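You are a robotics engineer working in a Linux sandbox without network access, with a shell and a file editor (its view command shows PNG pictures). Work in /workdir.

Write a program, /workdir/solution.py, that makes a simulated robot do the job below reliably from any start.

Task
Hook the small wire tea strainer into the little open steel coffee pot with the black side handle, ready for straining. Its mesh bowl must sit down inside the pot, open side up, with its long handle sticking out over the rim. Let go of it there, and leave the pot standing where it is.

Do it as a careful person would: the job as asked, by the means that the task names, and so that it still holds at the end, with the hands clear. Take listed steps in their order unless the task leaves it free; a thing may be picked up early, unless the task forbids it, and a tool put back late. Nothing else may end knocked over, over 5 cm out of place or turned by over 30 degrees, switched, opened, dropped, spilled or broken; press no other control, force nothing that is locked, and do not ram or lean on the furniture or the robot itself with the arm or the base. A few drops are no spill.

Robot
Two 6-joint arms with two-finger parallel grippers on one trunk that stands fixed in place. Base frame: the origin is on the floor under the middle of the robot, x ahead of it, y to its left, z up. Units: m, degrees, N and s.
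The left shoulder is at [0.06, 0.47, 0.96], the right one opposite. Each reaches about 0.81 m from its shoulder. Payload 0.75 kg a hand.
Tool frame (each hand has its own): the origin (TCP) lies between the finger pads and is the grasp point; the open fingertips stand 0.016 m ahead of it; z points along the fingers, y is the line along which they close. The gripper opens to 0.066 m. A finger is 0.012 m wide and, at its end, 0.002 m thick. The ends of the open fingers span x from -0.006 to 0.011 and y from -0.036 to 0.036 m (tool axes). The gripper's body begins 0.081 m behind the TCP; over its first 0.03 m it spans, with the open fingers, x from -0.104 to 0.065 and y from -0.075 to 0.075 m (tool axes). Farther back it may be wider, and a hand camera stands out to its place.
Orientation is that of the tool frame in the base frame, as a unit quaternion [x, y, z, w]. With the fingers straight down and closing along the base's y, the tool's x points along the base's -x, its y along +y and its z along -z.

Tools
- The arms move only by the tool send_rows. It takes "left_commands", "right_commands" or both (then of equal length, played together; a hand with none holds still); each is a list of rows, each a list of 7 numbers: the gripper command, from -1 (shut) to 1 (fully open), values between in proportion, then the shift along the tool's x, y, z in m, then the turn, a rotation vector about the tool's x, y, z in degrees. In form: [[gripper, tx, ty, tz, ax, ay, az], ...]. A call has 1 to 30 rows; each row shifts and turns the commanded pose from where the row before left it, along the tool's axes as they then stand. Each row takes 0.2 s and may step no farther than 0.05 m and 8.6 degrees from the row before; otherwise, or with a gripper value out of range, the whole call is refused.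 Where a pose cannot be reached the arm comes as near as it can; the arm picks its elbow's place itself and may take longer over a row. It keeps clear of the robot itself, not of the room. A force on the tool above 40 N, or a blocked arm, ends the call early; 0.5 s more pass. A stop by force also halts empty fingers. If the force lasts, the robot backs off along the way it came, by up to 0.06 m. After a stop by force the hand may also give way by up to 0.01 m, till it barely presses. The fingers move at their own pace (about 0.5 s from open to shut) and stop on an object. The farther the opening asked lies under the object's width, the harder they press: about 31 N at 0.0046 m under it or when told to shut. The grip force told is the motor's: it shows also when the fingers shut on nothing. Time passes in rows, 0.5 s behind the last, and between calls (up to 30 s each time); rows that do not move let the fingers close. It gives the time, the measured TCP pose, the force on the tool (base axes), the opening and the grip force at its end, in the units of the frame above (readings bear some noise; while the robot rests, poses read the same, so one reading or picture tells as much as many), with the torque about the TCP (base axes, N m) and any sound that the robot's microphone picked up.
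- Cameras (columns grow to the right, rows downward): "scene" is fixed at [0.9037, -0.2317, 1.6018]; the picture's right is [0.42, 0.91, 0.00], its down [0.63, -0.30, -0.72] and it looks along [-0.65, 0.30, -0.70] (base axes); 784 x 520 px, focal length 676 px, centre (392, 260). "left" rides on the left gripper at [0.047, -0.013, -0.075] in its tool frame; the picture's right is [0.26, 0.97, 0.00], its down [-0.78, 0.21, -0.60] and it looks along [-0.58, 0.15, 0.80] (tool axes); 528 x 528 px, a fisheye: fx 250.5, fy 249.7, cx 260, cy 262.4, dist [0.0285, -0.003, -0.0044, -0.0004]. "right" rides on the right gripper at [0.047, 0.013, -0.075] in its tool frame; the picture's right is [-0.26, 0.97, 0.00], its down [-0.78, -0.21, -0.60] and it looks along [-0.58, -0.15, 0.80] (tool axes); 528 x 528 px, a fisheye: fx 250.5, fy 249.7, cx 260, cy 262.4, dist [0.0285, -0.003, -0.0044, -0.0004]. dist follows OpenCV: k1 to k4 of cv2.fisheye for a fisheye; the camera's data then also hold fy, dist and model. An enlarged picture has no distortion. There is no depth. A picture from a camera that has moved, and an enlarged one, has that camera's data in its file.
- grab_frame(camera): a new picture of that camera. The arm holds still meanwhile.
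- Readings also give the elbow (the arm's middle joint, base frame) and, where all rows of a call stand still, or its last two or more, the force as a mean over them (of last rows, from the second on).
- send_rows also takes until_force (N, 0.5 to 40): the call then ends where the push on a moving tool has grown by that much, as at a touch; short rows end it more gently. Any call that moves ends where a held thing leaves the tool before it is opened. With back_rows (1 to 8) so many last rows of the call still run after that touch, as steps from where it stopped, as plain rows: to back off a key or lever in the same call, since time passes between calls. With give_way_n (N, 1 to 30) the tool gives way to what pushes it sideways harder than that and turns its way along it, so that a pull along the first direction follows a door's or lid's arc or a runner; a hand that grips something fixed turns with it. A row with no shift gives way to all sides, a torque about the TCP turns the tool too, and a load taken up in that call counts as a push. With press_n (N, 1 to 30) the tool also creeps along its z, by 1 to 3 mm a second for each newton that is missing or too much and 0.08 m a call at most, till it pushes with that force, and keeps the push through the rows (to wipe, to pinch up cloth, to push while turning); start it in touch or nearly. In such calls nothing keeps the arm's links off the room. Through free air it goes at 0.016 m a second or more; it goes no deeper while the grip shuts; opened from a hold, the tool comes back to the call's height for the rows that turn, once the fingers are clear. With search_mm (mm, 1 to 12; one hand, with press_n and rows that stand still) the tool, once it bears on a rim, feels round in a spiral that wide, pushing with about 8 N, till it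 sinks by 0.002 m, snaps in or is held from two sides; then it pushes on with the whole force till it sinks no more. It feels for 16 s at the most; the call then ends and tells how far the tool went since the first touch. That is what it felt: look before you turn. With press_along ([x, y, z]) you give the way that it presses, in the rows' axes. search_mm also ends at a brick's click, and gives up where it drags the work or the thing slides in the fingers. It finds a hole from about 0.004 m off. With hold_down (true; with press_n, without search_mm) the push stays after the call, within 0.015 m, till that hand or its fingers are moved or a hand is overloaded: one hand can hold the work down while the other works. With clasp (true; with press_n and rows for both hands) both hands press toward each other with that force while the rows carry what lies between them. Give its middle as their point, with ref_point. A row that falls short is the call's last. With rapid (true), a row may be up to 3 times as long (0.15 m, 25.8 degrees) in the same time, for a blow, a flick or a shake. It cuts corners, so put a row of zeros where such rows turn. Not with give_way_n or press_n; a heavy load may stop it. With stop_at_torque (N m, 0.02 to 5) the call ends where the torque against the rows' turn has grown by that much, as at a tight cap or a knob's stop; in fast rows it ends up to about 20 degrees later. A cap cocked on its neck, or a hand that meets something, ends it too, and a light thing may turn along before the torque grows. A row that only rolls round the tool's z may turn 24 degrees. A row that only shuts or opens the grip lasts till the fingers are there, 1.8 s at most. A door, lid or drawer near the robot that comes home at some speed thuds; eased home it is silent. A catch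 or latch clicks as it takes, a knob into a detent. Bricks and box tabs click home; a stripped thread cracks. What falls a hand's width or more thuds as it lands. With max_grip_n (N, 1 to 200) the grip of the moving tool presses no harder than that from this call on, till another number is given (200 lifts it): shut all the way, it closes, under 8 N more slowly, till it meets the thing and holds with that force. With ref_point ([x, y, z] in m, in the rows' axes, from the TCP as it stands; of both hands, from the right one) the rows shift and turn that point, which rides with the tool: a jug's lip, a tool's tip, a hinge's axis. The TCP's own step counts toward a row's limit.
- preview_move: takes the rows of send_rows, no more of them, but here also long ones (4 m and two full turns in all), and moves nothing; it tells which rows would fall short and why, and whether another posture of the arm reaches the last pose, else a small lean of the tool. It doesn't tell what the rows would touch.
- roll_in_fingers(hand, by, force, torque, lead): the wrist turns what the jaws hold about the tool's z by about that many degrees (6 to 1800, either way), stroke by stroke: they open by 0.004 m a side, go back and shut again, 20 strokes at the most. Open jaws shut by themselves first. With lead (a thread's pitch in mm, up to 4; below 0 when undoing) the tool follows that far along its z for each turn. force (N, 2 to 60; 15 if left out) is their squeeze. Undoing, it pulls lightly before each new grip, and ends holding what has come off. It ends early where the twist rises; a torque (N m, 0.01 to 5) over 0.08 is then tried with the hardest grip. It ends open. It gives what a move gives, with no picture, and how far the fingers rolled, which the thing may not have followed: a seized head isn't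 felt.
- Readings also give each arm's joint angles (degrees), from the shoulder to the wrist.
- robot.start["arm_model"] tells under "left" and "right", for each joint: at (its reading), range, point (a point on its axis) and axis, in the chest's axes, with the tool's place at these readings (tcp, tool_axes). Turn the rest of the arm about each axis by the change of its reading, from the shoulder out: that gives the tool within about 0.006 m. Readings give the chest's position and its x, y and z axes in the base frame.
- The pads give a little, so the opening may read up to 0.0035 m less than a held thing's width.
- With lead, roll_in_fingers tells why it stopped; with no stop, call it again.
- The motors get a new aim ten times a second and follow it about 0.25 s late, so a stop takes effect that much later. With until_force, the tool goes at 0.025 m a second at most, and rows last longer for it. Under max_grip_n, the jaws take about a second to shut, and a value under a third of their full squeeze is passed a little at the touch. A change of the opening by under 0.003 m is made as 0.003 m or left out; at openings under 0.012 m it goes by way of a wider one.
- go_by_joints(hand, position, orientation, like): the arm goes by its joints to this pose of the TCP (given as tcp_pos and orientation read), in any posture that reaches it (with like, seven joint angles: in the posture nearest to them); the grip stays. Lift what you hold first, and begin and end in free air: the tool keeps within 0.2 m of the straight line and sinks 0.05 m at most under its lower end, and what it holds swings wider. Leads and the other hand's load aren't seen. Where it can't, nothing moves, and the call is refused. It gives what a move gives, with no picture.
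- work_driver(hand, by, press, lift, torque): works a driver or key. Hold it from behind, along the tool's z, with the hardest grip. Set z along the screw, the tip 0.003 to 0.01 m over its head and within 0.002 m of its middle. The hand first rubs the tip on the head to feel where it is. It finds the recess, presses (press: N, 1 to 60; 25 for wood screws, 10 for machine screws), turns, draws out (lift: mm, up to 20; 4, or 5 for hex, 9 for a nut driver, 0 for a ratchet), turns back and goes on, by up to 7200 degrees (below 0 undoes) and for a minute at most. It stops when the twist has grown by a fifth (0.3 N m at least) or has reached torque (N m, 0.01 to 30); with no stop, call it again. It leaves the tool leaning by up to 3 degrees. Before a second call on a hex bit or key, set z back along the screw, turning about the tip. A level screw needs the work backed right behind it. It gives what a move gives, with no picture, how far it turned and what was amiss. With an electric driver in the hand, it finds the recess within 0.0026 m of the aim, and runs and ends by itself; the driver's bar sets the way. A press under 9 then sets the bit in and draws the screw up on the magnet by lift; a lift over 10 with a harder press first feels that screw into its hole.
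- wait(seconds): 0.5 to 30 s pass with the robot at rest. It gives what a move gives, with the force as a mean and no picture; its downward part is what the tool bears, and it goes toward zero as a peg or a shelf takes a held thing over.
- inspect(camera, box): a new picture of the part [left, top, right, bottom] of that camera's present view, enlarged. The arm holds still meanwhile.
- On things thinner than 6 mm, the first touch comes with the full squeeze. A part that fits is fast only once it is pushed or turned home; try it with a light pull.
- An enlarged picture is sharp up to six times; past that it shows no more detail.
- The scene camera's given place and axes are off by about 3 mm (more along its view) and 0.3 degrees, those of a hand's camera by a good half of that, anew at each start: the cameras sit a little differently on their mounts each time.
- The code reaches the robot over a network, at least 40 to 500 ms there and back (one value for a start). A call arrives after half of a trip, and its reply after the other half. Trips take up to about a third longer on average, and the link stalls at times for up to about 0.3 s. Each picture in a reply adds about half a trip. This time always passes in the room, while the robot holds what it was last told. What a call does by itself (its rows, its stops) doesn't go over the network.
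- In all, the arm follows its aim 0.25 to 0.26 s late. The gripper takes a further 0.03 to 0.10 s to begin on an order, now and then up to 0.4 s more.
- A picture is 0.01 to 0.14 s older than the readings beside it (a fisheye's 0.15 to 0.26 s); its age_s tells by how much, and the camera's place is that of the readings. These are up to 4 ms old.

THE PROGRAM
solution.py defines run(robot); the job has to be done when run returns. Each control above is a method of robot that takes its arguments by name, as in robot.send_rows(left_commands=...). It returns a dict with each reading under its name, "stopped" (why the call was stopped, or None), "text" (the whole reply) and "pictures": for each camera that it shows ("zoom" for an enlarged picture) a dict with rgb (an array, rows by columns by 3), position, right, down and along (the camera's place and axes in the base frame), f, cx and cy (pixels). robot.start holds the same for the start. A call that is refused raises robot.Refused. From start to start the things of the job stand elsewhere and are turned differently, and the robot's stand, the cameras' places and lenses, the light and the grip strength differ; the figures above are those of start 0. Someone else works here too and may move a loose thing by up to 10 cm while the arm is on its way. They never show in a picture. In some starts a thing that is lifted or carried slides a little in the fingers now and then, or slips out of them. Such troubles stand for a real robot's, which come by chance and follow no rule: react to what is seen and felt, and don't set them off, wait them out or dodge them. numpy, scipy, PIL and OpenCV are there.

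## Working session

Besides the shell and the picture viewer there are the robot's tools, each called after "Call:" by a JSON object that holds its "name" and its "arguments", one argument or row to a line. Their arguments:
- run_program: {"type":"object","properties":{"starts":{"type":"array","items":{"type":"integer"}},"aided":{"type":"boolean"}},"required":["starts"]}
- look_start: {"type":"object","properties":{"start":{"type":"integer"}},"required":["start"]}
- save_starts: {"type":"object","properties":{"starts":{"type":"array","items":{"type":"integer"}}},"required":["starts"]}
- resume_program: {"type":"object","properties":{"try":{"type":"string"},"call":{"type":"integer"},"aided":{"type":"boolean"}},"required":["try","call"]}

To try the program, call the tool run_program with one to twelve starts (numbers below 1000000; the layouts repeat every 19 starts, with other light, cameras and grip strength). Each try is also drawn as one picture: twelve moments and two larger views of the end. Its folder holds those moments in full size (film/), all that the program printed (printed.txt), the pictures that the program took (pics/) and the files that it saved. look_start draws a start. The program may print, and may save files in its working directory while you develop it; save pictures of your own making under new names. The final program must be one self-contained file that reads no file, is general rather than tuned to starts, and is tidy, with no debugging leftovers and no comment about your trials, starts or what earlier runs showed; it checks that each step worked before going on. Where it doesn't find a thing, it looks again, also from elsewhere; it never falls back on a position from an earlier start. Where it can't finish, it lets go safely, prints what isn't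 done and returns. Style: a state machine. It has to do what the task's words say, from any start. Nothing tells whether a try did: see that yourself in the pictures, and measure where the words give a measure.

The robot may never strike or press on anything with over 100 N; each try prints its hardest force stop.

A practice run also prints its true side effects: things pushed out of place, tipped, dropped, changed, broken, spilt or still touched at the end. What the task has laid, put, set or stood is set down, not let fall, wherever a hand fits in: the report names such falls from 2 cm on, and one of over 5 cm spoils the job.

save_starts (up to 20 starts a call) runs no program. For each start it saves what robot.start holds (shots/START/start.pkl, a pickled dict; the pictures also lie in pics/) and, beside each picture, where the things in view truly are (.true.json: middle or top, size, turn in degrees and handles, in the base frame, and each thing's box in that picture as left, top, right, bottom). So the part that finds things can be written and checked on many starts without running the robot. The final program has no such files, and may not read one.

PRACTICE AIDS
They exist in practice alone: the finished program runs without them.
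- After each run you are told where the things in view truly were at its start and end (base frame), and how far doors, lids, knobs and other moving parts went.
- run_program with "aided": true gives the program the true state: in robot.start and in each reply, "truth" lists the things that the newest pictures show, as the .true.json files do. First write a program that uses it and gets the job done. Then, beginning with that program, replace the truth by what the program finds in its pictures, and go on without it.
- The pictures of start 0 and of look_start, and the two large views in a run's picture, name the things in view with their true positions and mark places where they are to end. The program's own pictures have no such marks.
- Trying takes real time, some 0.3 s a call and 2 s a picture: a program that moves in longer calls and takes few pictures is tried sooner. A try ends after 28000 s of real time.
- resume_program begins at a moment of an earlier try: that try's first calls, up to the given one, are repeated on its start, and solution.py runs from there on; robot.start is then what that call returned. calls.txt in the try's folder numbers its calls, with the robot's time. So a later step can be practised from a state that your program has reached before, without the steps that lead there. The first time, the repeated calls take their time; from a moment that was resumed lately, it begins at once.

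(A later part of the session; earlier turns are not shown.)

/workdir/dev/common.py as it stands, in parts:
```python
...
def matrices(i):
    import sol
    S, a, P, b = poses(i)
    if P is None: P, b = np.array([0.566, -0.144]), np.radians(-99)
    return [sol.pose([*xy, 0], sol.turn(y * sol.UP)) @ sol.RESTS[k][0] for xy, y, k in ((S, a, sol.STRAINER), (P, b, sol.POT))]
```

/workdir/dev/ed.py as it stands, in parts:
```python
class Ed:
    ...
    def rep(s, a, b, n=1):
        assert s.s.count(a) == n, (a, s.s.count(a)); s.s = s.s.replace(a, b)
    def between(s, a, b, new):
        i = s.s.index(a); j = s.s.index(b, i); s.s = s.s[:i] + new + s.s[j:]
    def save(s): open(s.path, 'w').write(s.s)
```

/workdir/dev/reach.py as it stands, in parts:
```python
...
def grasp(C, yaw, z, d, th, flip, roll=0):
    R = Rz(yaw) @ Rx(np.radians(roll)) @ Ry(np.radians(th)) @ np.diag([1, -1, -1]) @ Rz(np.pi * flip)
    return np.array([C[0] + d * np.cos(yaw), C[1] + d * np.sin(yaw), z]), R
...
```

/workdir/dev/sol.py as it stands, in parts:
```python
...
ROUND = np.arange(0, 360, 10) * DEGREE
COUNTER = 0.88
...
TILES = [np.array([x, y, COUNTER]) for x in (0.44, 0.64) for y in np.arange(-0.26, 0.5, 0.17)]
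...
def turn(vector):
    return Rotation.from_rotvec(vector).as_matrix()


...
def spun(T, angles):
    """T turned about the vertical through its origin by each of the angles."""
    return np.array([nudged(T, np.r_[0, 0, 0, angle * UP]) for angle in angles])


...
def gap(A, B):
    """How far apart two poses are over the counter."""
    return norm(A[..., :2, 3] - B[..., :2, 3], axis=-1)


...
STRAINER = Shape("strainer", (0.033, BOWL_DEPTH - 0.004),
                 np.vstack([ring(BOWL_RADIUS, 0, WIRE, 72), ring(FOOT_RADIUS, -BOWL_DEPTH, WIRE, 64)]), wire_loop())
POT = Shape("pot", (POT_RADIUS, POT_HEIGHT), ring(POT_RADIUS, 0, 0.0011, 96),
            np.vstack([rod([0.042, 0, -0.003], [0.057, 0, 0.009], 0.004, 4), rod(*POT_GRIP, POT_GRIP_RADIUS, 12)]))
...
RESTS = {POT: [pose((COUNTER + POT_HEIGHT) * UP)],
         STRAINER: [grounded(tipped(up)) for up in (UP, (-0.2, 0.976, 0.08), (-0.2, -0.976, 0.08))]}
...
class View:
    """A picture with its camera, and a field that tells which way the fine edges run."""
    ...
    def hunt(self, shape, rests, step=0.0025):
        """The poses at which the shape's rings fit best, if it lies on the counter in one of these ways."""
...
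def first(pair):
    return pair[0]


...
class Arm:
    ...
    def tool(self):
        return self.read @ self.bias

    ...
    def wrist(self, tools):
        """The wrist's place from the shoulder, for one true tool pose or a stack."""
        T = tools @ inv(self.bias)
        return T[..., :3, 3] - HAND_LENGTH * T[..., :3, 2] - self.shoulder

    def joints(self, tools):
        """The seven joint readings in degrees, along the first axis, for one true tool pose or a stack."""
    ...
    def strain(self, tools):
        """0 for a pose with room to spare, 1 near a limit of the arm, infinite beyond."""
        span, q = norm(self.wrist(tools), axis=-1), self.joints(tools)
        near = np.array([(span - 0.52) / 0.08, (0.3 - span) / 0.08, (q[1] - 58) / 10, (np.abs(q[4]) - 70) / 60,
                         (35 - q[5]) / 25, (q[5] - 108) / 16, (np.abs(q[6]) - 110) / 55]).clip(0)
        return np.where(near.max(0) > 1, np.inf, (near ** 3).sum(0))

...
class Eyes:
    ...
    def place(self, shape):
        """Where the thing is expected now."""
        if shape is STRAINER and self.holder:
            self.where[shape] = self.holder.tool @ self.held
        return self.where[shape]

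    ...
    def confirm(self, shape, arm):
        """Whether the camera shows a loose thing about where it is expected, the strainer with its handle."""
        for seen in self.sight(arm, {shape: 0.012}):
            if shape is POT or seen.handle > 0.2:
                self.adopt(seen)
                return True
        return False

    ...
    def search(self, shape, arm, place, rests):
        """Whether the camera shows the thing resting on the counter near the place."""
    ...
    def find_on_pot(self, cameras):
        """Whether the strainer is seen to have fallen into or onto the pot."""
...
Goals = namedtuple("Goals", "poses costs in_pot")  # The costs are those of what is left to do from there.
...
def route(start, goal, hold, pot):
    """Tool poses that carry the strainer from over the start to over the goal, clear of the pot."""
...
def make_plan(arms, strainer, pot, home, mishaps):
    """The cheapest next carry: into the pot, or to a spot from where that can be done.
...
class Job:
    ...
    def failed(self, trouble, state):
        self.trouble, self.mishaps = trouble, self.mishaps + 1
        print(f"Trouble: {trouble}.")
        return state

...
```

View /tmp/a.png

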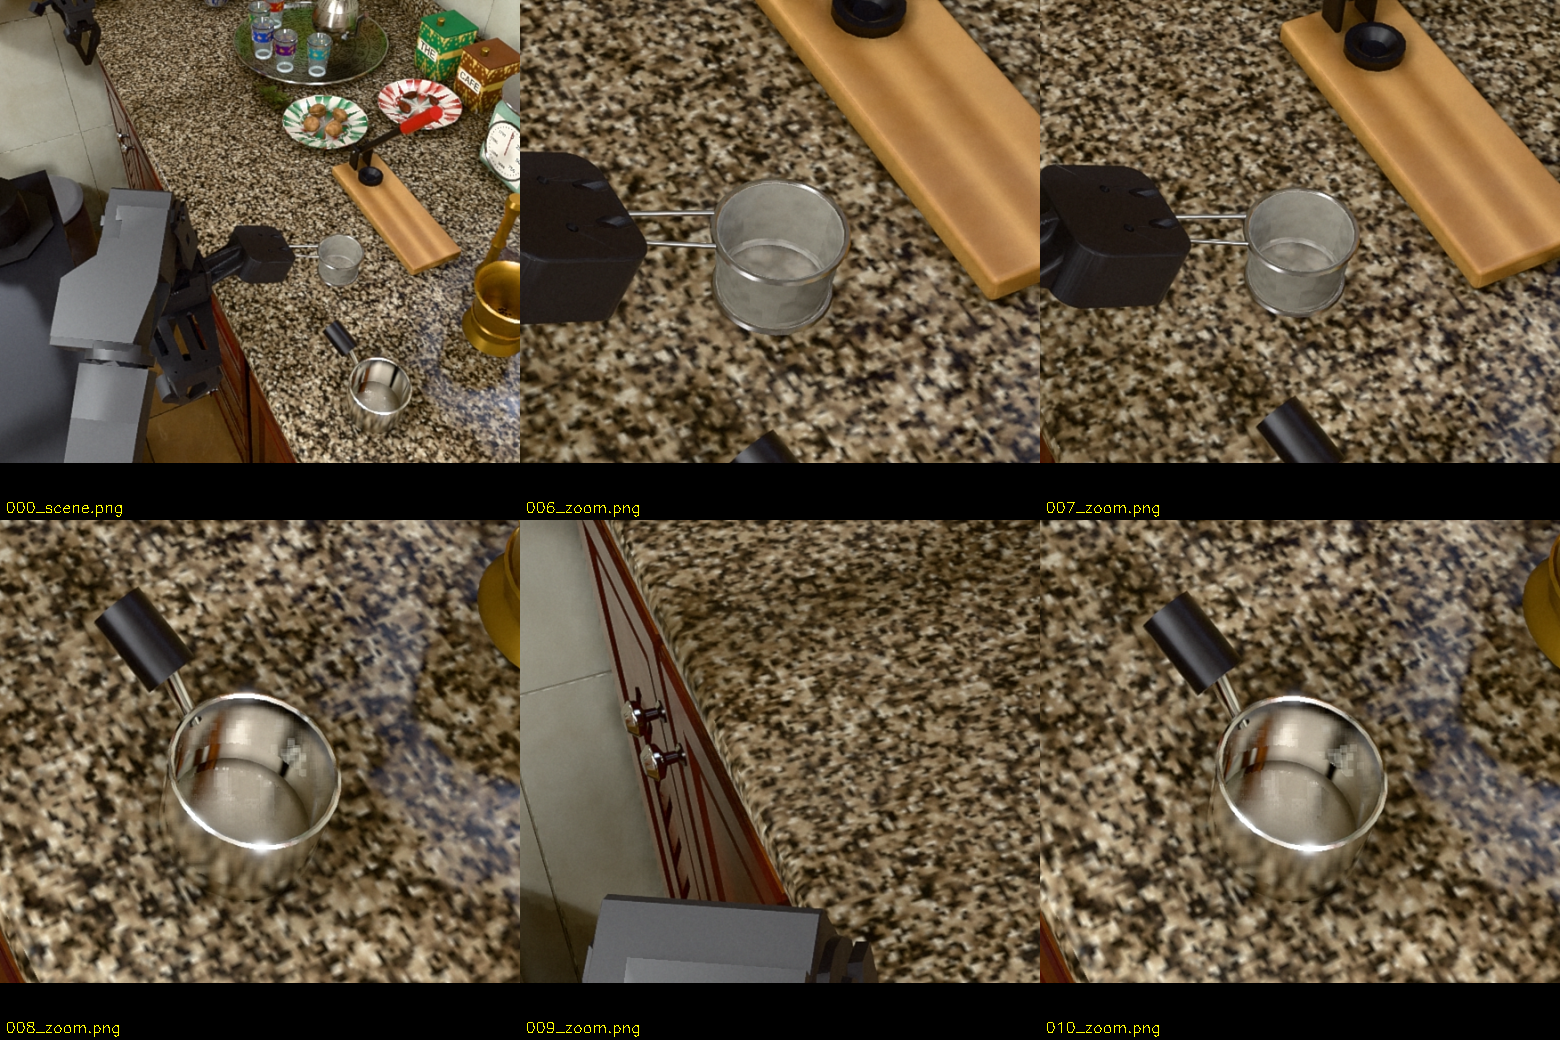

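```bash
cd /workdir; cat dev/t7.py; cat dev/t8.py; cat dev/ed.py; cat dev/faults.py
```

```text
import pickle, time, numpy as np
from sol import *
import common
np.set_printoptions(suppress=True, linewidth=200)
class R: pass
r = R(); r.start = pickle.load(open('/workdir/shots/0/start.pkl', 'rb')); r.start.setdefault('stopped', None)
arms = [Arm(r, 'left'), Arm(r, 'right')]
def chain(S, P, verbose=False):
    home, out = S, []
    for _ in range(5):
        p = make_plan(arms, S, P, home, 0)
        if p is None: out.append('NONE'); break
        kind = "H" if p.grasp.width > 0.01 else "W"
        out.append(f"{p.arm.side[0]}{kind}" + ('>pot' if p.in_pot else f">{gap(p.goal, S)*100:.0f}cm,{np.degrees((yaw_of(p.goal)-yaw_of(S)+np.pi)%(2*np.pi)-np.pi):.0f}"))
        if p.in_pot: break
        S = settled(STRAINER, p.goal)
    return out
if __name__ == '__main__':
    for i in range(19):
        S, P = common.matrices(i); t = time.time()
        print(i, S[:2, 3].round(2), round(np.degrees(yaw_of(S))), P[:2, 3].round(2), round(np.degrees(yaw_of(P))), chain(S, P), round(time.time() - t, 2))
from t7 import *
from collections import Counter
rng = np.random.default_rng(0)
for mode in ('moved', 'lying'):
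    c = Counter(); bad = []
    for n in range(95):
        S, P = common.matrices(n % 19)
        for _ in range(100):
            d = rng.uniform(0.03, 0.1) * unit(rng.normal(size=2))
            if mode == 'moved':
                S2, P2 = (nudged(S, np.r_[d, 0, 0, 0, rng.normal() * 0.4]), P) if n % 2 else (S, nudged(P, np.r_[d, 0, 0, 0, rng.normal() * 0.4]))
            else:
                S2, P2 = pose([*(P[:2, 3] + rng.uniform(0.09, 0.16) * unit(d)), 0], turn(rng.uniform(-np.pi, np.pi) * UP)) @ RESTS[STRAINER][1 + n % 2], P
            if headroom(P2, apply(S2, STRAINER.points), 0.01) > -0.002 and min(S2[0, 3], P2[0, 3]) > 0.41 and max(S2[0, 3], P2[0, 3]) < 0.68: break
        ch = chain(S2, P2)
        c[' '.join(x[:2] if x != 'NONE' else x for x in ch)] += 1
        if ch[-1] == 'NONE' or len(ch) > 3: bad.append((n % 19, S2[:2, 3].round(2), round(np.degrees(yaw_of(S2))), P2[:2, 3].round(2), round(np.degrees(yaw_of(P2))), ch))
    print(mode, c)
    for b in bad[:8]: print('  ', b)
class Ed:
    def __init__(s, path='/workdir/dev/sol.py'): s.path, s.s = path, open(path).read()
    def rep(s, a, b, n=1):
        assert s.s.count(a) == n, (a, s.s.count(a)); s.s = s.s.replace(a, b)
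    def between(s, a, b, new):
        i = s.s.index(a); j = s.s.index(b, i); s.s = s.s[:i] + new + s.s[j:]
    def save(s): open(s.path, 'w').write(s.s)
"""Fault injection: the fault is chosen by layout from dev/faults.txt."""
import numpy as np, common, dbg, sol
from sol import *
from dbg import log
def layout(robot):
    s = [t for t in robot.start['truth'] if t['name'] == 'tea strainer'][0]
    return int(np.argmin([norm(np.array(common.truth(i)['tea strainer']['centre']) - s['centre']) for i in range(19)]))
def run(robot):
    spec = eval(open('/workdir/dev/faults.txt').read())[layout(robot)]
    print('FAULT', spec)
    spec = [list(f) for f in spec]
    class Faulty(Job):
        counts = {}
        def hit(self, when):
            self.counts[when] = self.counts.get(when, 0) + 1
            for w, n, what, *args in spec:
                if w == when and n == self.counts[when]:
                    log('*** FAULT', w, n, what, args); getattr(self, 'f_' + what)(*args); log('*** after', self.robot.true())
        def rows(self, g, n, **k):
            self.arm.take(self.robot.send_rows(**{self.arm.side + '_commands': [[g, 0, 0, 0, 0, 0, 0]] * n}, **k))
        def peek(self): self.eyes.view(None, self.pot[None, :3, 3], 0.2)
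        def f_belief(self, name, dx, dy, dyaw=0):
            shape = POT if name == 'P' else STRAINER
            self.eyes.where[shape] = nudged(self.eyes.where[shape], np.r_[dx, dy, 0, 0, 0, dyaw * DEGREE])
        def f_slide(self, n): self.rows(-1, n, max_grip_n=1); self.rows(-1, 4, max_grip_n=200); self.peek()
        def f_slip(self): self.rows(0.3, 3); self.rows(-1, 4); self.peek()
        def f_slipat(self, dx, dy, h):
            T = pose(self.pot[:3, 3] + [dx, dy, BOWL_DEPTH + h], self.strainer[:3, :3])
            self.arm.follow(list(route(self.strainer, T, self.hold, self.pot)) + [T @ self.hold], 0.015); self.f_slip()
        def f_lay(self, roll, dx=0, dy=0):
            T = raised(grounded(self.strainer[:3, :3] @ turn(roll * DEGREE * X), self.strainer[:2, 3] + [dx, dy]), 0.0)
            T = raised(T, max(0.012 - headroom(self.pot, apply(T @ self.hold, HAND_POINTS)), 0.004))
            log('lay strain', self.arm.strain(T @ self.hold), T[2, 3])
            self.arm.follow([raised(self.arm.tool, 0.02), raised(T, 0.02) @ self.hold, T @ self.hold], 0.015)
            self.rows(1, 6); self.eyes.place(STRAINER)
            self.arm.follow([self.arm.tool @ pose(-0.05 * UP)], 0.015); self.rows(-1, 6); self.peek(); raise Stopped('pretended slip')
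        def f_blind(self):
            view = self.eyes.view
            self.eyes.view = lambda arm, *a: view(arm, *a) if arm else None
        def f_blindhelper(self):
            view = self.eyes.view
            self.eyes.view = lambda arm, *a: view(arm, *a) if arm is not self.helper else None
        def f_stop(self):
            send = self.robot.send_rows
            def once(**k):
                del self.robot.send_rows
                k = {a: b[:len(b) // 2] for a, b in k.items()}
                return {**send(**k), 'stopped': 'pretended force'}
            self.robot.send_rows = once
        def replan(self, *a):
            self.hit('replan'); return Job.replan(self, *a)
    def hook(name):
        def state(self):
            self.hit(name); return getattr(Job, name)(self)
        setattr(Faulty, name, state)
    for name in ('survey', 'choose', 'approach', 'align', 'grip', 'lift', 'carry', 'insert', 'set_down', 'release', 'retreat'): hook(name)
    dbg.run(robot, Faulty)
```

```bash
cd /workdir/dev; cat > t11.py <<'E'
from t7 import *
def near(arm, T):
    span, q = norm(arm.wrist(T), axis=-1), arm.joints(T)
    n = np.array([(span - 0.52) / 0.08, (0.3 - span) / 0.08, (q[1] - 58) / 10, (np.abs(q[4]) - 70) / 60,
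                         (35 - q[5]) / 25, (q[5] - 108) / 16, (np.abs(q[6]) - 110) / 55]).clip(0)
    n = n.reshape(7, -1).max(1)
    return f"{['far','near','sh','tw','b-','b+','roll'][n.argmax()]} {n.max():.2f}"
for i in range(19):
    S, P = common.matrices(i)
    for m in (0, 1):
        p = make_plan(arms, S, P, S, m)
        tools = route(S, p.goal, p.grasp.tool, P)
        print(i, m, p.arm.side, p.in_pot, 'grasp', near(p.arm, S @ p.grasp.tool), '| route', near(p.arm, tools), '| goal', near(p.arm, p.goal @ p.grasp.tool), (p.grasp.tool[:3,3]*1e3).round(0), round(p.grasp.cost,2))
E
python t11.py
```

```text
0 0 left True grasp b- 0.20 | route far 0.51 | goal far 0.01 [110.   0.  -1.] 0.05
0 1 left True grasp b- 0.17 | route far 0.62 | goal far 0.13 [100.   0.  -1.] 0.02
1 0 left True grasp far 0.00 | route far 0.00 | goal far 0.00 [100.   0.  -1.] 0.0
1 1 left True grasp far 0.00 | route far 0.00 | goal far 0.00 [100.   0.  -1.] 0.01
2 0 left True grasp b- 0.72 | route far 0.97 | goal far 0.56 [120.   0.  -1.] 0.74
2 1 left True grasp b- 0.73 | route far 0.88 | goal far 0.47 [130.   0.  -1.] 1.44
3 0 left True grasp b- 0.12 | route b- 0.14 | goal b- 0.07 [100.   0.  -1.] 0.0
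3 1 left True grasp b- 0.12 | route b- 0.14 | goal b- 0.07 [100.   0.  -1.] 0.02
4 0 left True grasp far 0.57 | route far 0.64 | goal far 0.17 [90.  0. -1.] 1.08
4 1 left False grasp far 0.00 | route far 0.00 | goal far 0.00 [-31. -18.  -2.] 0.31
5 0 left True grasp far 0.00 | route far 0.27 | goal far 0.00 [100.   0.  -1.] 0.01
5 1 left True grasp far 0.00 | route far 0.27 | goal far 0.00 [100.   0.  -1.] 0.03
6 0 left False grasp far 0.00 | route far 0.00 | goal far 0.00 [18. 31. -2.] 0.3
6 1 left False grasp far 0.00 | route far 0.01 | goal far 0.00 [-31. -18.  -2.] 0.31
7 0 left True grasp roll 0.01 | route far 0.34 | goal b- 0.01 [100.   0.  -1.] 0.04
7 1 left True grasp far 0.00 | route far 0.52 | goal far 0.10 [100.   0.  -1.] 0.01
8 0 left True grasp b- 0.59 | route far 0.98 | goal far 0.59 [130.   0.  -1.] 0.56
8 1 left True grasp b- 0.59 | route far 0.98 | goal far 0.59 [130.   0.  -1.] 0.7
9 0 left False grasp far 0.06 | route far 0.24 | goal far 0.19 [-26.  26.  -2.] 0.57
9 1 left False grasp far 0.06 | route far 0.24 | goal far 0.19 [-26.  26.  -2.] 0.76
10 0 left True grasp far 0.00 | route far 0.45 | goal far 0.03 [100.   0.  -1.] 0.0
10 1 left True grasp far 0.00 | route far 0.45 | goal far 0.03 [100.   0.  -1.] 0.01
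11 0 left True grasp b- 0.59 | route far 0.79 | goal far 0.38 [130.   0.  -1.] 0.56
11 1 left True grasp b- 0.59 | route far 0.79 | goal far 0.38 [130.   0.  -1.] 0.7
12 0 left True grasp b- 0.05 | route b- 0.37 | goal b- 0.04 [100.   0.  -1.] 0.0
12 1 left True grasp b- 0.05 | route b- 0.37 | goal b- 0.04 [100.   0.  -1.] 0.01
13 0 left False grasp far 0.00 | route far 0.21 | goal far 0.15 [-35.  -9.  -2.] 0.36
13 1 left False grasp far 0.00 | route far 0.21 | goal far 0.15 [-35.  -9.  -2.] 0.49
14 0 left True grasp far 0.00 | route far 0.68 | goal far 0.29 [110.   0.  -1.] 0.17
14 1 left True grasp far 0.00 | route far 0.83 | goal far 0.43 [110.   0.  -1.] 0.15
15 0 left True grasp far 0.00 | route far 0.19 | goal far 0.00 [100.   0.  -1.] 0.0
15 1 left True grasp far 0.00 | route far 0.19 | goal far 0.00 [100.   0.  -1.] 0.02
16 0 left True grasp far 0.00 | route far 0.46 | goal far 0.06 [100.   0.  -1.] 0.04
16 1 left True grasp far 0.00 | route far 0.35 | goal b- 0.06 [110.   0.  -1.] 0.15
17 0 left True grasp far 0.31 | route far 0.47 | goal b- 0.10 [110.   0.  -1.] 0.33
17 1 left True grasp far 0.35 | route far 0.58 | goal far 0.12 [110.   0.  -1.] 0.36
18 0 left True grasp far 0.00 | route far 0.27 | goal far 0.00 [100.   0.  -1.] 0.0
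18 1 left True grasp far 0.00 | route far 0.27 | goal far 0.00 [100.   0.  -1.] 0.02
```

```bash
cd /workdir/dev; cp sol.py sol_v3.py; python - <<'E'
from ed import Ed
e = Ed()
e.rep('''def cheapest(choices, strainer, pot, all_goals):
    """The best plan that can be followed all the way with one of the choices of arm and grasp, or None."""''',
'''def cheapest(choices, strainer, pot, all_goals, most_strain=np.inf):
    """The best plan that can be followed all the way with one of the choices of arm and grasp, or None."""''')
e.rep('''        if np.isfinite(plan.arm.strain(tools[1:])).all() and np.abs(np.diff(plan.arm.joints(tools))).max() < 60:''',
'''        if plan.arm.strain(tools[1:]).max() < most_strain and np.abs(np.diff(plan.arm.joints(tools))).max() < 60:''')
e.rep('''    With every mishap the costs of the grasps are stirred more, so that other ones get their turn.
''', '''    It leaves some reach to spare, for the true hold differs a little from the planned one.  With every
    mishap the costs of the grasps are stirred more, so that other ones get their turn.
''')
e.rep('''    chance, choices = np.random.default_rng(mishaps), []''', '''    choices = []''')
e.rep('''0.5 * mishaps * chance.random()''', '''0.5 * mishaps * np.random.random()''')
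e.rep('''    return cheapest(choices, strainer, pot, [ends, Goals(stops, 1.5 + 2 * gap(stops, strainer) + onward, False)])''',
'''    goals = [ends, Goals(stops, 1.5 + 2 * gap(stops, strainer) + onward, False)]
    return cheapest(choices, strainer, pot, goals, 0.75) or cheapest(choices, strainer, pot, goals)''')
e.between('''    def find(self, shape, cameras):''', '''    def find_held''', '''    def spot(self, shape):
        """Whether the thing is found standing where a whole picture of the fixed camera hints at it."""
        standing = RESTS[shape][:1]
        hints = View(self.robot.grab_frame(camera="scene")["pictures"]["scene"]).hunt(shape, standing)
        return any(self.search(shape, None, T[:3, 3], standing) for T in hints)

    def find(self, shape, cameras):
        """Whether a loose thing is found, looking in the likeliest places and ways first."""
        standing, lying = RESTS[shape][:1], [T for rest in RESTS[shape][1:2] for T in spun(rest, ROUND)]
        last = [np.r_[self.place(shape)[:2, 3], COUNTER]] if shape in self.where else []

        def anywhere(arms, places, rests):
            return bool(rests) and any(self.search(shape, arm, place, rests) for arm, place in product(arms, places))

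        return ((shape in self.where and any(self.confirm(shape, arm) for arm in cameras))
                or anywhere(cameras, last, standing)
                or self.spot(shape)
                or (shape is STRAINER and self.find_on_pot(cameras))
                or anywhere(cameras, last, lying)
                or anywhere(cameras, TILES, standing)
                or anywhere([None], TILES, lying))

''')
e.rep('''        state = self.survey
        while state:''', '''        state = self.glance
        while state:''')
e.rep('''    def survey(self):
        """With empty hands: find both things, and see whether the job is done."""
        for shape in (POT, STRAINER):
            if not self.eyes.find(shape, self.cameras):
                return self.failed(f"the {shape.name} was not found", self.look_elsewhere)
        if self.home is None:
            self.home = self.strainer
        return''', '''    def glance(self):
        """A first look with the fixed camera, whose view the hands may still block."""
        return self.choose if self.eyes.spot(POT) and self.eyes.spot(STRAINER) else self.look_elsewhere

    def survey(self):
        """With empty hands: find both things, and see whether the job is done."""
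        for shape in (POT, STRAINER):
            if not self.eyes.find(shape, self.cameras):
                return self.failed(f"the {shape.name} was not found", self.look_elsewhere)
        return''')
e.rep('''            return self.give_up
        self.plan = make_plan(''', '''            return self.give_up
        if self.home is None:
            self.home = self.strainer
        self.plan = make_plan(''')
e.save()
E
python t11.py | awk '$2==0'; python t7.py; python t8.py
```

```text
0 0 left True grasp b- 0.20 | route far 0.51 | goal far 0.01 [110.   0.  -1.] 0.05
1 0 left True grasp far 0.00 | route far 0.00 | goal far 0.00 [100.   0.  -1.] 0.0
2 0 left True grasp b- 0.73 | route far 0.88 | goal far 0.47 [130.   0.  -1.] 0.96
3 0 left True grasp b- 0.12 | route b- 0.14 | goal b- 0.07 [100.   0.  -1.] 0.0
4 0 left True grasp far 0.57 | route far 0.64 | goal far 0.17 [90.  0. -1.] 1.08
5 0 left True grasp far 0.00 | route far 0.27 | goal far 0.00 [100.   0.  -1.] 0.01
6 0 left False grasp far 0.00 | route far 0.00 | goal far 0.00 [18. 31. -2.] 0.3
7 0 left True grasp roll 0.01 | route far 0.34 | goal b- 0.01 [100.   0.  -1.] 0.04
8 0 left True grasp b- 0.91 | route b- 0.81 | goal far 0.35 [130.   0.  -1.] 1.25
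9 0 left False grasp far 0.06 | route far 0.24 | goal far 0.19 [-26.  26.  -2.] 0.57
10 0 left True grasp far 0.00 | route far 0.45 | goal far 0.03 [100.   0.  -1.] 0.0
11 0 left True grasp b- 0.59 | route far 0.79 | goal far 0.38 [130.   0.  -1.] 0.56
12 0 left True grasp b- 0.05 | route b- 0.37 | goal b- 0.04 [100.   0.  -1.] 0.0
13 0 left False grasp far 0.00 | route far 0.21 | goal far 0.15 [-35.  -9.  -2.] 0.36
14 0 left True grasp far 0.00 | route far 0.68 | goal far 0.29 [110.   0.  -1.] 0.17
15 0 left True grasp far 0.00 | route far 0.19 | goal far 0.00 [100.   0.  -1.] 0.0
16 0 left True grasp far 0.00 | route far 0.46 | goal far 0.06 [100.   0.  -1.] 0.04
17 0 left True grasp far 0.31 | route far 0.47 | goal b- 0.10 [110.   0.  -1.] 0.33
18 0 left True grasp far 0.00 | route far 0.27 | goal far 0.00 [100.   0.  -1.] 0.0
0 [0.57 0.09] 155 [ 0.48 -0.12] 86 ['lH>pot'] 0.34
1 [0.45 0.24] 95 [0.44 0.04] -2 ['lH>pot'] 0.7
2 [0.58 0.08] 154 [ 0.51 -0.15] 105 ['lH>pot'] 0.39
3 [0.62 0.1 ] 141 [ 0.44 -0.03] -95 ['lH>pot'] 0.4
4 [0.43 0.23] 28 [ 0.53 -0.02] -48 ['lH>pot'] 0.78
5 [0.53 0.09] 88 [ 0.45 -0.03] -46 ['lH>pot'] 0.34
6 [0.45 0.14] 20 [ 0.44 -0.04] -92 ['lW>0cm,50', 'lH>pot'] 1.11
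7 [0.52 0.26] 86 [ 0.47 -0.12] 166 ['lH>pot'] 1.0
8 [0.58 0.34] 161 [ 0.57 -0.14] -99 ['lH>pot'] 0.95
9 [0.61 0.11] 76 [ 0.53 -0.05] -162 ['lW>0cm,34', 'lH>pot'] 0.66
10 [0.53 0.22] -167 [ 0.5 -0.1] 176 ['lH>pot'] 0.79
11 [0.54 0.18] 147 [ 0.61 -0.08] -128 ['lH>pot'] 0.61
12 [0.56 0.27] 136 [0.46 0.04] -134 ['lH>pot'] 0.59
13 [0.61 0.23] -100 [ 0.52 -0.16] -37 ['lW>12cm,-30', 'rH>pot'] 1.17
14 [0.57 0.13] 109 [ 0.52 -0.09] 114 ['lH>pot'] 0.4
15 [0.61 0.08] 115 [ 0.48 -0.06] 160 ['lH>pot'] 0.36
16 [0.47 0.07] 79 [ 0.59 -0.04] -85 ['lH>pot'] 0.5
17 [0.59 0.18] -146 [ 0.54 -0.1 ] 86 ['lH>pot'] 0.44
18 [0.61 0.16] 108 [ 0.55 -0.02] -40 ['lH>pot'] 0.41
moved Counter({'lH': 66, 'lW lH': 15, 'lH rH': 5, 'lW rH': 5, 'rH': 3, 'NONE': 1})
   (15, array([0.65, 0.  ]), 173, array([ 0.48, -0.06]), 160, ['NONE'])
lying Counter({'NONE': 58, 'lW lH': 17, 'rW rH': 15, 'rW lH': 3, 'lW rH': 2})
   (0, array([0.58, 0.  ]), -30, array([ 0.48, -0.12]), 86, ['NONE'])
   (1, array([ 0.49, -0.04]), 8, array([0.44, 0.04]), -2, ['NONE'])
   (2, array([ 0.65, -0.11]), -26, array([ 0.51, -0.15]), 105, ['NONE'])
   (3, array([ 0.42, -0.16]), -1, array([ 0.44, -0.03]), -95, ['NONE'])
   (4, array([0.54, 0.11]), -30, array([ 0.53, -0.02]), -48, ['NONE'])
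   (6, array([ 0.52, -0.11]), -115, array([ 0.44, -0.04]), -92, ['NONE'])
   (7, array([ 0.59, -0.17]), 69, array([ 0.47, -0.12]), 166, ['NONE'])
   (9, array([ 0.56, -0.15]), 44, array([ 0.53, -0.05]), -162, ['NONE'])
```

```bash
cd /workdir; printf "import sys; sys.path.insert(0,'/workdir/dev')\nfrom dbg import run\n" > solution.py
```

```text
(no output)
```

Call:
{"name": "run_program", "arguments": {
  "starts": [6006,6025,6012,6031],
  "aided": true
}}

```text
start 6006: the program ran to its end; ended at 74 s after 54 calls; force stops 0; side effects: none; picture: runs/035_start6006/film.png
truly, at the start (base frame, m): tea strainer middle [0.528, 0.109, 0.906], turned 154.0 degrees; coffee pot top [0.512, -0.153, 0.884], turned 105.0 degrees; little coffee pot middle [0.504, -0.123, 0.931], turned 105.0 degrees
truly, at the end (base frame, m): tea strainer middle [0.454, -0.128, 0.923], turned 155.0 degrees; coffee pot top [0.512, -0.153, 0.884], turned 105.0 degrees; little coffee pot middle [0.504, -0.123, 0.931], turned 105.0 degrees; orange half middle [0.711, -0.392, 0.912], turned -90.0 degrees; nutcracker lever middle [0.74, 0.184, 1.054], turned to -49.9 degrees (shut -50.0, open 18.0)
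truly, parts that move: nutcracker lever turns from -50 (shut) to 18 (open) degrees: -49.9 at the start, -49.9 to -49.9 on the way, -49.9 at the end; cutlery drawer slides from 0 (shut) to 350 (open) mm: 0 at the start, 0 to 0 on the way, 0 at the end; spoon drawer slides from 0 (shut) to 350 (open) mm: 0 at the start, 0 to 0 on the way, 0 at the end
Done: the strainer sits in the pot.

start 6025: the program ran to its end; ended at 65 s after 47 calls; force stops 0; side effects: none; picture: runs/035_start6025/film.png
truly, at the start (base frame, m): tea strainer middle [0.528, 0.109, 0.906], turned 154.0 degrees; coffee pot top [0.512, -0.153, 0.884], turned 105.0 degrees; little coffee pot middle [0.504, -0.123, 0.931], turned 105.0 degrees
truly, at the end (base frame, m): tea strainer middle [0.455, -0.126, 0.923], turned 154.0 degrees; coffee pot top [0.512, -0.153, 0.884], turned 105.0 degrees; little coffee pot middle [0.504, -0.123, 0.931], turned 105.0 degrees; nutcracker lever middle [0.74, 0.184, 1.054], turned to -49.9 degrees (shut -50.0, open 18.0)
truly, parts that move: nutcracker lever turns from -50 (shut) to 18 (open) degrees: -49.9 at the start, -49.9 to -49.9 on the way, -49.9 at the end; cutlery drawer slides from 0 (shut) to 350 (open) mm: 0 at the start, 0 to 0 on the way, 0 at the end; spoon drawer slides from 0 (shut) to 350 (open) mm: 0 at the start, 0 to 0 on the way, 0 at the end
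Done: the strainer sits in the pot.

start 6012: the program ran to its end; ended at 65 s after 56 calls; force stops 0; side effects: none; picture: runs/035_start6012/film.png
truly, at the start (base frame, m): tea strainer middle [0.525, 0.358, 0.906], turned 161.0 degrees; coffee pot top [0.566, -0.144, 0.884], turned -99.0 degrees; little coffee pot middle [0.561, -0.175, 0.931], turned -99.0 degrees
truly, at the end (base frame, m): tea strainer middle [0.528, -0.093, 0.923], turned 127.0 degrees; coffee pot top [0.566, -0.144, 0.884], turned -99.0 degrees; little coffee pot middle [0.561, -0.175, 0.931], turned -99.0 degrees; nutcracker lever middle [0.74, 0.234, 1.054], turned to -49.9 degrees (shut -50.0, open 18.0)
truly, parts that move: nutcracker lever turns from -50 (shut) to 18 (open) degrees: -49.9 at the start, -49.9 to -49.9 on the way, -49.9 at the end; cutlery drawer slides from 0 (shut) to 350 (open) mm: 0 at the start, 0 to 0 on the way, 0 at the end; spoon drawer slides from 0 (shut) to 350 (open) mm: 0 at the start, 0 to 0 on the way, 0 at the end
Done: the strainer sits in the pot.

start 6031: the program ran to its end; ended at 55 s after 52 calls; force stops 0; side effects: none; picture: runs/035_start6031/film.png
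truly, at the start (base frame, m): tea strainer middle [0.525, 0.358, 0.906], turned 161.0 degrees; coffee pot top [0.566, -0.144, 0.884], turned -99.0 degrees
truly, at the end (base frame, m): tea strainer middle [0.527, -0.093, 0.923], turned 128.0 degrees; coffee pot top [0.566, -0.144, 0.884], turned -99.0 degrees; little coffee pot middle [0.561, -0.175, 0.931], turned -99.0 degrees; nutcracker lever middle [0.74, 0.234, 1.054], turned to -49.9 degrees (shut -50.0, open 18.0)
truly, parts that move: nutcracker lever turns from -50 (shut) to 18 (open) degrees: -49.9 at the start, -49.9 to -49.9 on the way, -49.9 at the end; cutlery drawer slides from 0 (shut) to 350 (open) mm: 0 at the start, 0 to 0 on the way, 0 at the end; spoon drawer slides from 0 (shut) to 350 (open) mm: 0 at the start, 0 to 0 on the way, 0 at the end
Done: the strainer sits in the pot.
```

```bash
cd /workdir; for s in 6006 6025 6012 6031; do echo == $s; grep -E '^(GLANCE|LOOK|SURVEY|CHOOSE|APPROACH|ALIGN|GRIP|LIFT|CARRY|INSERT|RELEASE|  plan|   left t=)' runs/035_start$s/log.txt | sed 's/| true.*//' | cut -c1-150; done
```

```text
== 6006
GLANCE call 0 t=0 open 0.066 
LOOK_ELSEWHERE call 9 t=0 open 0.066 
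   left t=9.1 at [ 342.  462. 1139.] miss [ 1.7  1.9 -1.1] [ 0.3  0.6 -0.3] trim [0. 0. 0. 0. 0. 0. 0.] span 0.361 open 0.066
SURVEY call 13 t=13.1 open 0.066 
CHOOSE call 18 t=13.1 open 0.066 
  plan left [120.   0.  -1.] z [-0.73  0.   -0.68] goal [ 516.  -156.4  944.5] yaw 154.4 tilt 0.1 True
APPROACH call 18 t=13.1 open 0.066 
   left t=20.9 at [ 479.  138. 1045.] miss [-1.9  4.   5.5] [-0.2 -0.1  0.2] trim [0. 0. 0. 0. 0. 0. 0.] span 0.441 open 0.066
ALIGN call 21 t=20.9 open 0.066 
   left t=25.5 at [480. 136. 979.] miss [-2.3  1.6 -1.1] [-0.   0.3 -0.1] trim [ 0.   0.2  0.  -0.3 -0.2  0.1  0.1] span 0.415 open 0.066
   left t=28.5 at [483. 134. 955.] miss [0.7 0.4 0.6] [ 0.   0.1 -0.3] trim [ 0.1  0.2  0.  -0.2 -0.7  0.1  0.7] span 0.415 open 0.066
   left t=31.4 at [484. 132. 931.] miss [ 1.5 -1.6  1.4] [-0.4 -0.3  0.3] trim [ 0.1  0.1  0.  -0.1 -0.2  0.1  0.1] span 0.410 open 0.066
GRIP call 26 t=31.4 open 0.066 
LIFT call 27 t=33.7 open 0.0196 
   left t=35.9 at [483. 132. 945.] miss [-0.  -0.8 -3.6] [ 0.3  0.4 -0.2] trim [ 0.1 -0.1  0.   0.  -0.5  0.1  0.4] span 0.416 open 0.0196
CARRY call 30 t=35.9 open 0.0196 
   left t=43.0 at [ 445.   16. 1053.] miss [-0.8  2.1  0.7] [ 0.  -0.1  0.2] trim [ 0.1  0.1  0.  -0.2 -0.4  0.1  0.3] span 0.516 open 0.0196
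LIFT call 32 t=43.0 open 0.0196 
CARRY call 34 t=43.0 open 0.0196 
   left t=50.0 at [ 409. -103. 1046.] miss [0.4 1.  2.8] [-0.3  0.1  0.4] trim [ 0.1  0.1  0.  -0.1 -0.4 -0.1  0.2] span 0.590 open 0.0196
INSERT call 36 t=50.0 open 0.0196 
   left t=54.5 at [ 410. -107.  997.] miss [ 1.8 -1.2 -4.5] [-0.1  0.   0.1] trim [ 0.1 -0.1  0.  -0.  -0.4  0.1  0.1] span 0.578 open 0.0196
   left t=57.9 at [ 409. -106.  975.] miss [ 0.6 -0.9 -1. ] [ 0.2 -0.2  0.1] trim [ 0.1 -0.3  0.   0.2 -0.3  0.   0.1] span 0.572 open 0.0196
   left t=61.4 at [ 408. -105.  955.] miss [0.2 1.  0.5] [ 0.  -0.1 -0.1] trim [ 0.1 -0.2  0.   0.  -0.2  0.1  0.1] span 0.565 open 0.0196
RELEASE call 47 t=61.4 open 0.0196 
   left t=68.4 at [ 387.  -95. 1029.] miss [-0.9 -0.1 -0.9] [ 0.1 -0.1  0.1] trim [ 0.1 -0.1  0.  -0.1 -0.1  0.1 -0.1] span 0.572 open 0.066
   left t=70.8 at [ 364.  340. 1229.] miss [ 3.6 -0.2 -1.5] [ 0.3  0.3 -0. ] trim [0. 0. 0. 0. 0. 0. 0.] span 0.452 open 0.066
SURVEY call 50 t=70.8 open 0.066 
== 6025
GLANCE call 0 t=0 open 0.0659 
CHOOSE call 6 t=0 open 0.0659 
  plan left [130.   0.  -1.] z [-0.73  0.   -0.68] goal [ 510.6 -153.   944.5] yaw 154.9 tilt 0.0 True
APPROACH call 6 t=0 open 0.0659 
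   left t=9.6 at [ 465.  141. 1053.] miss [ 0.4  1.6 12.7] [-0.9 -0.8  0.3] trim [0. 0. 0. 0. 0. 0. 0.] span 0.440 open 0.0659
ALIGN call 11 t=9.6 open 0.0659 
   left t=15.2 at [463. 138. 981.] miss [-1.1 -1.2  0.7] [-0.  -0.1 -0.2] trim [-0.1  0.   0.  -0.   0.1  0.  -0. ] span 0.412 open 0.0659
   left t=18.1 at [465. 139. 955.] miss [ 1.  -0.7  0.1] [-0.1 -0.   0.1] trim [-0.1 -0.   0.   0.1  0.1 -0.  -0.1] span 0.409 open 0.0659
   left t=20.7 at [465. 139. 931.] miss [ 0.8 -0.7  1.2] [-0.4 -0.1  0. ] trim [-0.1 -0.   0.   0.1  0.2  0.1 -0.3] span 0.402 open 0.0659
GRIP call 16 t=20.7 open 0.0659 
LIFT call 17 t=22.9 open 0.0192 
   left t=24.9 at [464. 141. 945.] miss [-0.9  1.7 -4.4] [0.3 0.6 0.2] trim [-0.  -0.1  0.   0.   0.   0.1 -0.2] span 0.406 open 0.0192
CARRY call 20 t=24.9 open 0.0192 
   left t=31.8 at [ 429.   21. 1050.] miss [-0.3 -0.  -1.3] [ 0.2  0.4 -0.1] trim [ 0.  -0.2  0.   0.1 -0.2  0.   0. ] span 0.511 open 0.0192
LIFT call 22 t=31.8 open 0.0192 
CARRY call 24 t=31.8 open 0.0192 
   left t=38.5 at [ 393.  -95. 1045.] miss [1.  1.4 1.3] [0.  0.1 0.4] trim [ 0.  -0.2  0.   0.2 -0.2 -0.2 -0. ] span 0.585 open 0.0192
INSERT call 26 t=38.5 open 0.0192 
   left t=42.8 at [392. -97. 994.] miss [-0.5  0.2 -6.3] [ 0.5  0.1 -0.3] trim [ 0.  -0.3  0.  -0.1 -0.1 -0.  -0. ] span 0.571 open 0.0189
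   left t=45.8 at [ 395.  -98. 1005.] miss [ 0.1 -0.2  2.2] [-0.4  0.1  0.2] trim [ 0.1 -0.2  0.  -0.  -0.2 -0.  -0.1] span 0.576 open 0.0189
   left t=49.5 at [394. -98. 978.] miss [-0.4 -0.1  2.4] [-0.1 -0.1 -0. ] trim [ 0.  -0.1  0.  -0.  -0.2 -0.  -0.1] span 0.567 open 0.0189
   left t=53.0 at [393. -97. 956.] miss [-0.5 -0.1  1.6] [-0.   0.1 -0.2] trim [ 0.  -0.1  0.   0.  -0.3 -0.1  0.1] span 0.560 open 0.0189
RELEASE call 40 t=53.0 open 0.0189 
   left t=59.8 at [ 374.  -88. 1032.] miss [1.  0.1 2. ] [-0.3 -0.1  0.4] trim [ 0.  -0.1  0.   0.1 -0.3 -0.1 -0.1] span 0.569 open 0.0659
   left t=62.2 at [ 364.  340. 1229.] miss [ 4.3 -0.4 -1.3] [0.3 0.3 0.3] trim [0. 0. 0. 0. 0. 0. 0.] span 0.455 open 0.0659
SURVEY call 43 t=62.2 open 0.0659 
== 6012
GLANCE call 0 t=0 open 0.066 
CHOOSE call 6 t=0 open 0.066 
  plan left [120.   0.  -1.] z [-0.67  0.   -0.74] goal [ 563.7 -141.3  944.5] yaw 132.2 tilt 0.0 True
APPROACH call 6 t=0 open 0.066 
   left t=9.3 at [ 467.  382. 1037.] miss [ 2.3 -2.  -3.3] [0.  0.7 0. ] trim [0. 0. 0. 0. 0. 0. 0.] span 0.365 open 0.066
ALIGN call 11 t=9.3 open 0.066 
   left t=14.0 at [464. 383. 980.] miss [0.2 0.6 0.4] [ 0.1 -0.1  0.1] trim [ 0.   0.   0.   0.   0.2  0.  -0.2] span 0.328 open 0.066
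   left t=16.4 at [464. 382. 956.] miss [ 0.2 -0.2  1.2] [ 0.  -0.1  0.1] trim [-0.   0.1  0.   0.   0.5  0.  -0.6] span 0.312 open 0.066
   left t=19.0 at [464. 383. 930.] miss [-0.3  0.8 -0.1] [-0.1 -0.2  0. ] trim [ 0.   0.1  0.  -0.1 -0.3  0.1  0.2] span 0.302 open 0.066
GRIP call 16 t=19.0 open 0.066 
LIFT call 17 t=21.2 open 0.0187 
   left t=23.1 at [463. 384. 944.] miss [-0.9  0.1 -3.8] [ 0.2  0.4 -0.1] trim [ 0.  -0.   0.  -0.1 -0.2  0.1  0.2] span 0.309 open 0.0187
CARRY call 21 t=23.1 open 0.0187 
   left t=28.1 at [466. 274. 949.] miss [ 0.4 -0.6 -1.5] [ 0.   0.2 -0.1] trim [ 0.  -0.2  0.  -0.1 -0.5  0.1  0.5] span 0.343 open 0.0187
LIFT call 23 t=28.1 open 0.0187 
CARRY call 25 t=28.1 open 0.0187 
   left t=32.8 at [470. 150. 951.] miss [1.1 1.1 1.1] [ 0.2 -0.2  0. ] trim [ 0.1 -0.1  0.  -0.  -0.4 -0.   0.5] span 0.402 open 0.0187
LIFT call 27 t=32.8 open 0.0187 
CARRY call 29 t=32.8 open 0.0187 
   left t=38.4 at [ 475.   25. 1009.] miss [ 0.7 -0.2  2. ] [-0.3 -0.   0.5] trim [ 0.  -0.1  0.   0.1 -0.2 -0.   0.2] span 0.501 open 0.0187
LIFT call 31 t=38.4 open 0.0187 
CARRY call 33 t=38.4 open 0.0187 
   left t=43.2 at [ 484.  -46. 1031.] miss [-1.1  1.8  0.1] [0.3 0.  0. ] trim [ 0.   0.   0.  -0.2 -0.1 -0.1  0.1] span 0.563 open 0.0187
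INSERT call 35 t=43.2 open 0.0187 
   left t=46.6 at [486. -49. 996.] miss [-0.7 -0.2 -1.2] [-0.   0.4  0.2] trim [ 0.   0.   0.  -0.2 -0.1 -0.1 -0. ] span 0.557 open 0.0187
   left t=49.0 at [ 487.  -49. 1001.] miss [-0.4  0.4  3.2] [-0.2  0.  -0.2] trim [ 0.   0.1  0.  -0.2 -0.3 -0.2  0.2] span 0.560 open 0.0187
   left t=52.3 at [488. -48. 971.] miss [1.5 0.5 0. ] [ 0.2 -0.4  0. ] trim [ 0.1  0.1  0.  -0.1 -0.1 -0.2  0.1] span 0.551 open 0.0187
   left t=55.4 at [489. -48. 948.] miss [ 0.9  0.5 -1.3] [ 0.  0. -0.] trim [ 0.1  0.   0.  -0.1 -0.2 -0.1  0.2] span 0.546 open 0.0187
RELEASE call 49 t=55.4 open 0.0187 
   left t=61.6 at [ 477.  -31. 1028.] miss [ 1.   0.4 -2.3] [0.2 0.2 0. ] trim [ 0.1 -0.1  0.  -0.  -0.2 -0.2  0.3] span 0.553 open 0.0655
   left t=63.7 at [ 365.  340. 1229.] miss [ 5.2  0.1 -0.7] [0.1 0.3 0.1] trim [0. 0. 0. 0. 0. 0. 0.] span 0.445 open 0.0655
SURVEY call 52 t=63.7 open 0.0655 
== 6031
GLANCE call 0 t=0 open 0.066 
CHOOSE call 6 t=0 open 0.066 
  plan left [130.   0.  -1.] z [-0.67  0.   -0.74] goal [ 567.6 -142.3  944.5] yaw 132.2 tilt 0.0 True
APPROACH call 6 t=0 open 0.066 
   left t=7.5 at [ 464.  376. 1036.] miss [ 2.3 -1.8 -3.8] [ 0.2  0.9 -0.3] trim [0. 0. 0. 0. 0. 0. 0.] span 0.364 open 0.066
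ALIGN call 11 t=7.5 open 0.066 
   left t=11.6 at [463. 378. 981.] miss [0.9 0.6 0.7] [ 0.  -0.   0.1] trim [ 0.  -0.   0.   0.1  0.1 -0.  -0.1] span 0.328 open 0.066
   left t=13.8 at [464. 377. 956.] miss [ 1.7 -0.6  1.4] [-0.2 -0.2  0. ] trim [ 0.  -0.1  0.   0.2 -0.1 -0.1  0. ] span 0.304 open 0.066
   left t=16.2 at [461. 378. 929.] miss [-1.2 -0.1 -0.6] [ 0.2  0.1 -0.2] trim [ 0.  -0.   0.   0.1  0.1 -0.1 -0.1] span 0.294 open 0.066
GRIP call 16 t=16.2 open 0.066 
LIFT call 17 t=18.2 open 0.0185 
   left t=20.0 at [460. 377. 944.] miss [-1.  -0.6 -3.6] [ 0.1  0.5 -0.1] trim [-0.  -0.2  0.   0.1  0.2 -0.  -0.2] span 0.301 open 0.0185
CARRY call 20 t=20.0 open 0.0185 
   left t=24.0 at [462. 273. 946.] miss [-0.9 -0.2 -0.2] [0.1 0.1 0. ] trim [-0.1 -0.1  0.   0.1  0.6 -0.1 -0.6] span 0.331 open 0.0185
LIFT call 22 t=24.0 open 0.0185 
CARRY call 24 t=24.0 open 0.0185 
   left t=28.5 at [464. 156. 945.] miss [-0.5  0.7 -0.3] [-0.1  0.3 -0. ] trim [-0.  -0.1  0.   0.   0.  -0.1 -0.1] span 0.390 open 0.0185
LIFT call 26 t=28.5 open 0.0185 
CARRY call 28 t=28.5 open 0.0185 
   left t=33.5 at [ 468.   26. 1008.] miss [-1.2 -0.6  0.3] [-0.2  0.2  0.1] trim [-0.1 -0.1  0.  -0.   0.  -0.1 -0.2] span 0.496 open 0.0185
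LIFT call 30 t=33.5 open 0.0185 
CARRY call 32 t=33.5 open 0.0185 
   left t=37.8 at [ 482.  -47. 1032.] miss [ 0.1 -0.7 -0.7] [ 0.   0.1 -0.2] trim [-0.1 -0.2  0.   0.1 -0.1 -0.2 -0.1] span 0.562 open 0.0184
INSERT call 34 t=37.8 open 0.0184 
   left t=40.9 at [485. -45. 997.] miss [1.2 0.3 1.6] [-0.1 -0.2  0. ] trim [-0.  -0.2  0.   0.2 -0.1 -0.2 -0.1] span 0.551 open 0.0184
   left t=43.8 at [485. -44. 969.] miss [0.6 0.3 0.1] [-0.2  0.1 -0.1] trim [ 0.  -0.2  0.   0.2 -0.3 -0.1  0.1] span 0.541 open 0.0184
   left t=46.5 at [485. -44. 948.] miss [0.6 0.5 0.8] [-0.1 -0.1  0.1] trim [ 0.  -0.1  0.   0.1 -0.3 -0.1  0.1] span 0.536 open 0.0184
RELEASE call 45 t=46.5 open 0.0184 
   left t=52.1 at [ 474.  -28. 1027.] miss [ 1.2  0.9 -2.7] [ 0.2 -0.3 -0.1] trim [ 0.1 -0.1  0.  -0.  -0.2  0.1  0.3] span 0.543 open 0.0659
   left t=54.0 at [ 365.  340. 1230.] miss [ 5.   0.  -0.2] [0.1 0.3 0.3] trim [0. 0. 0. 0. 0. 0. 0.] span 0.448 open 0.0659
SURVEY call 48 t=54.0 open 0.0659 
```

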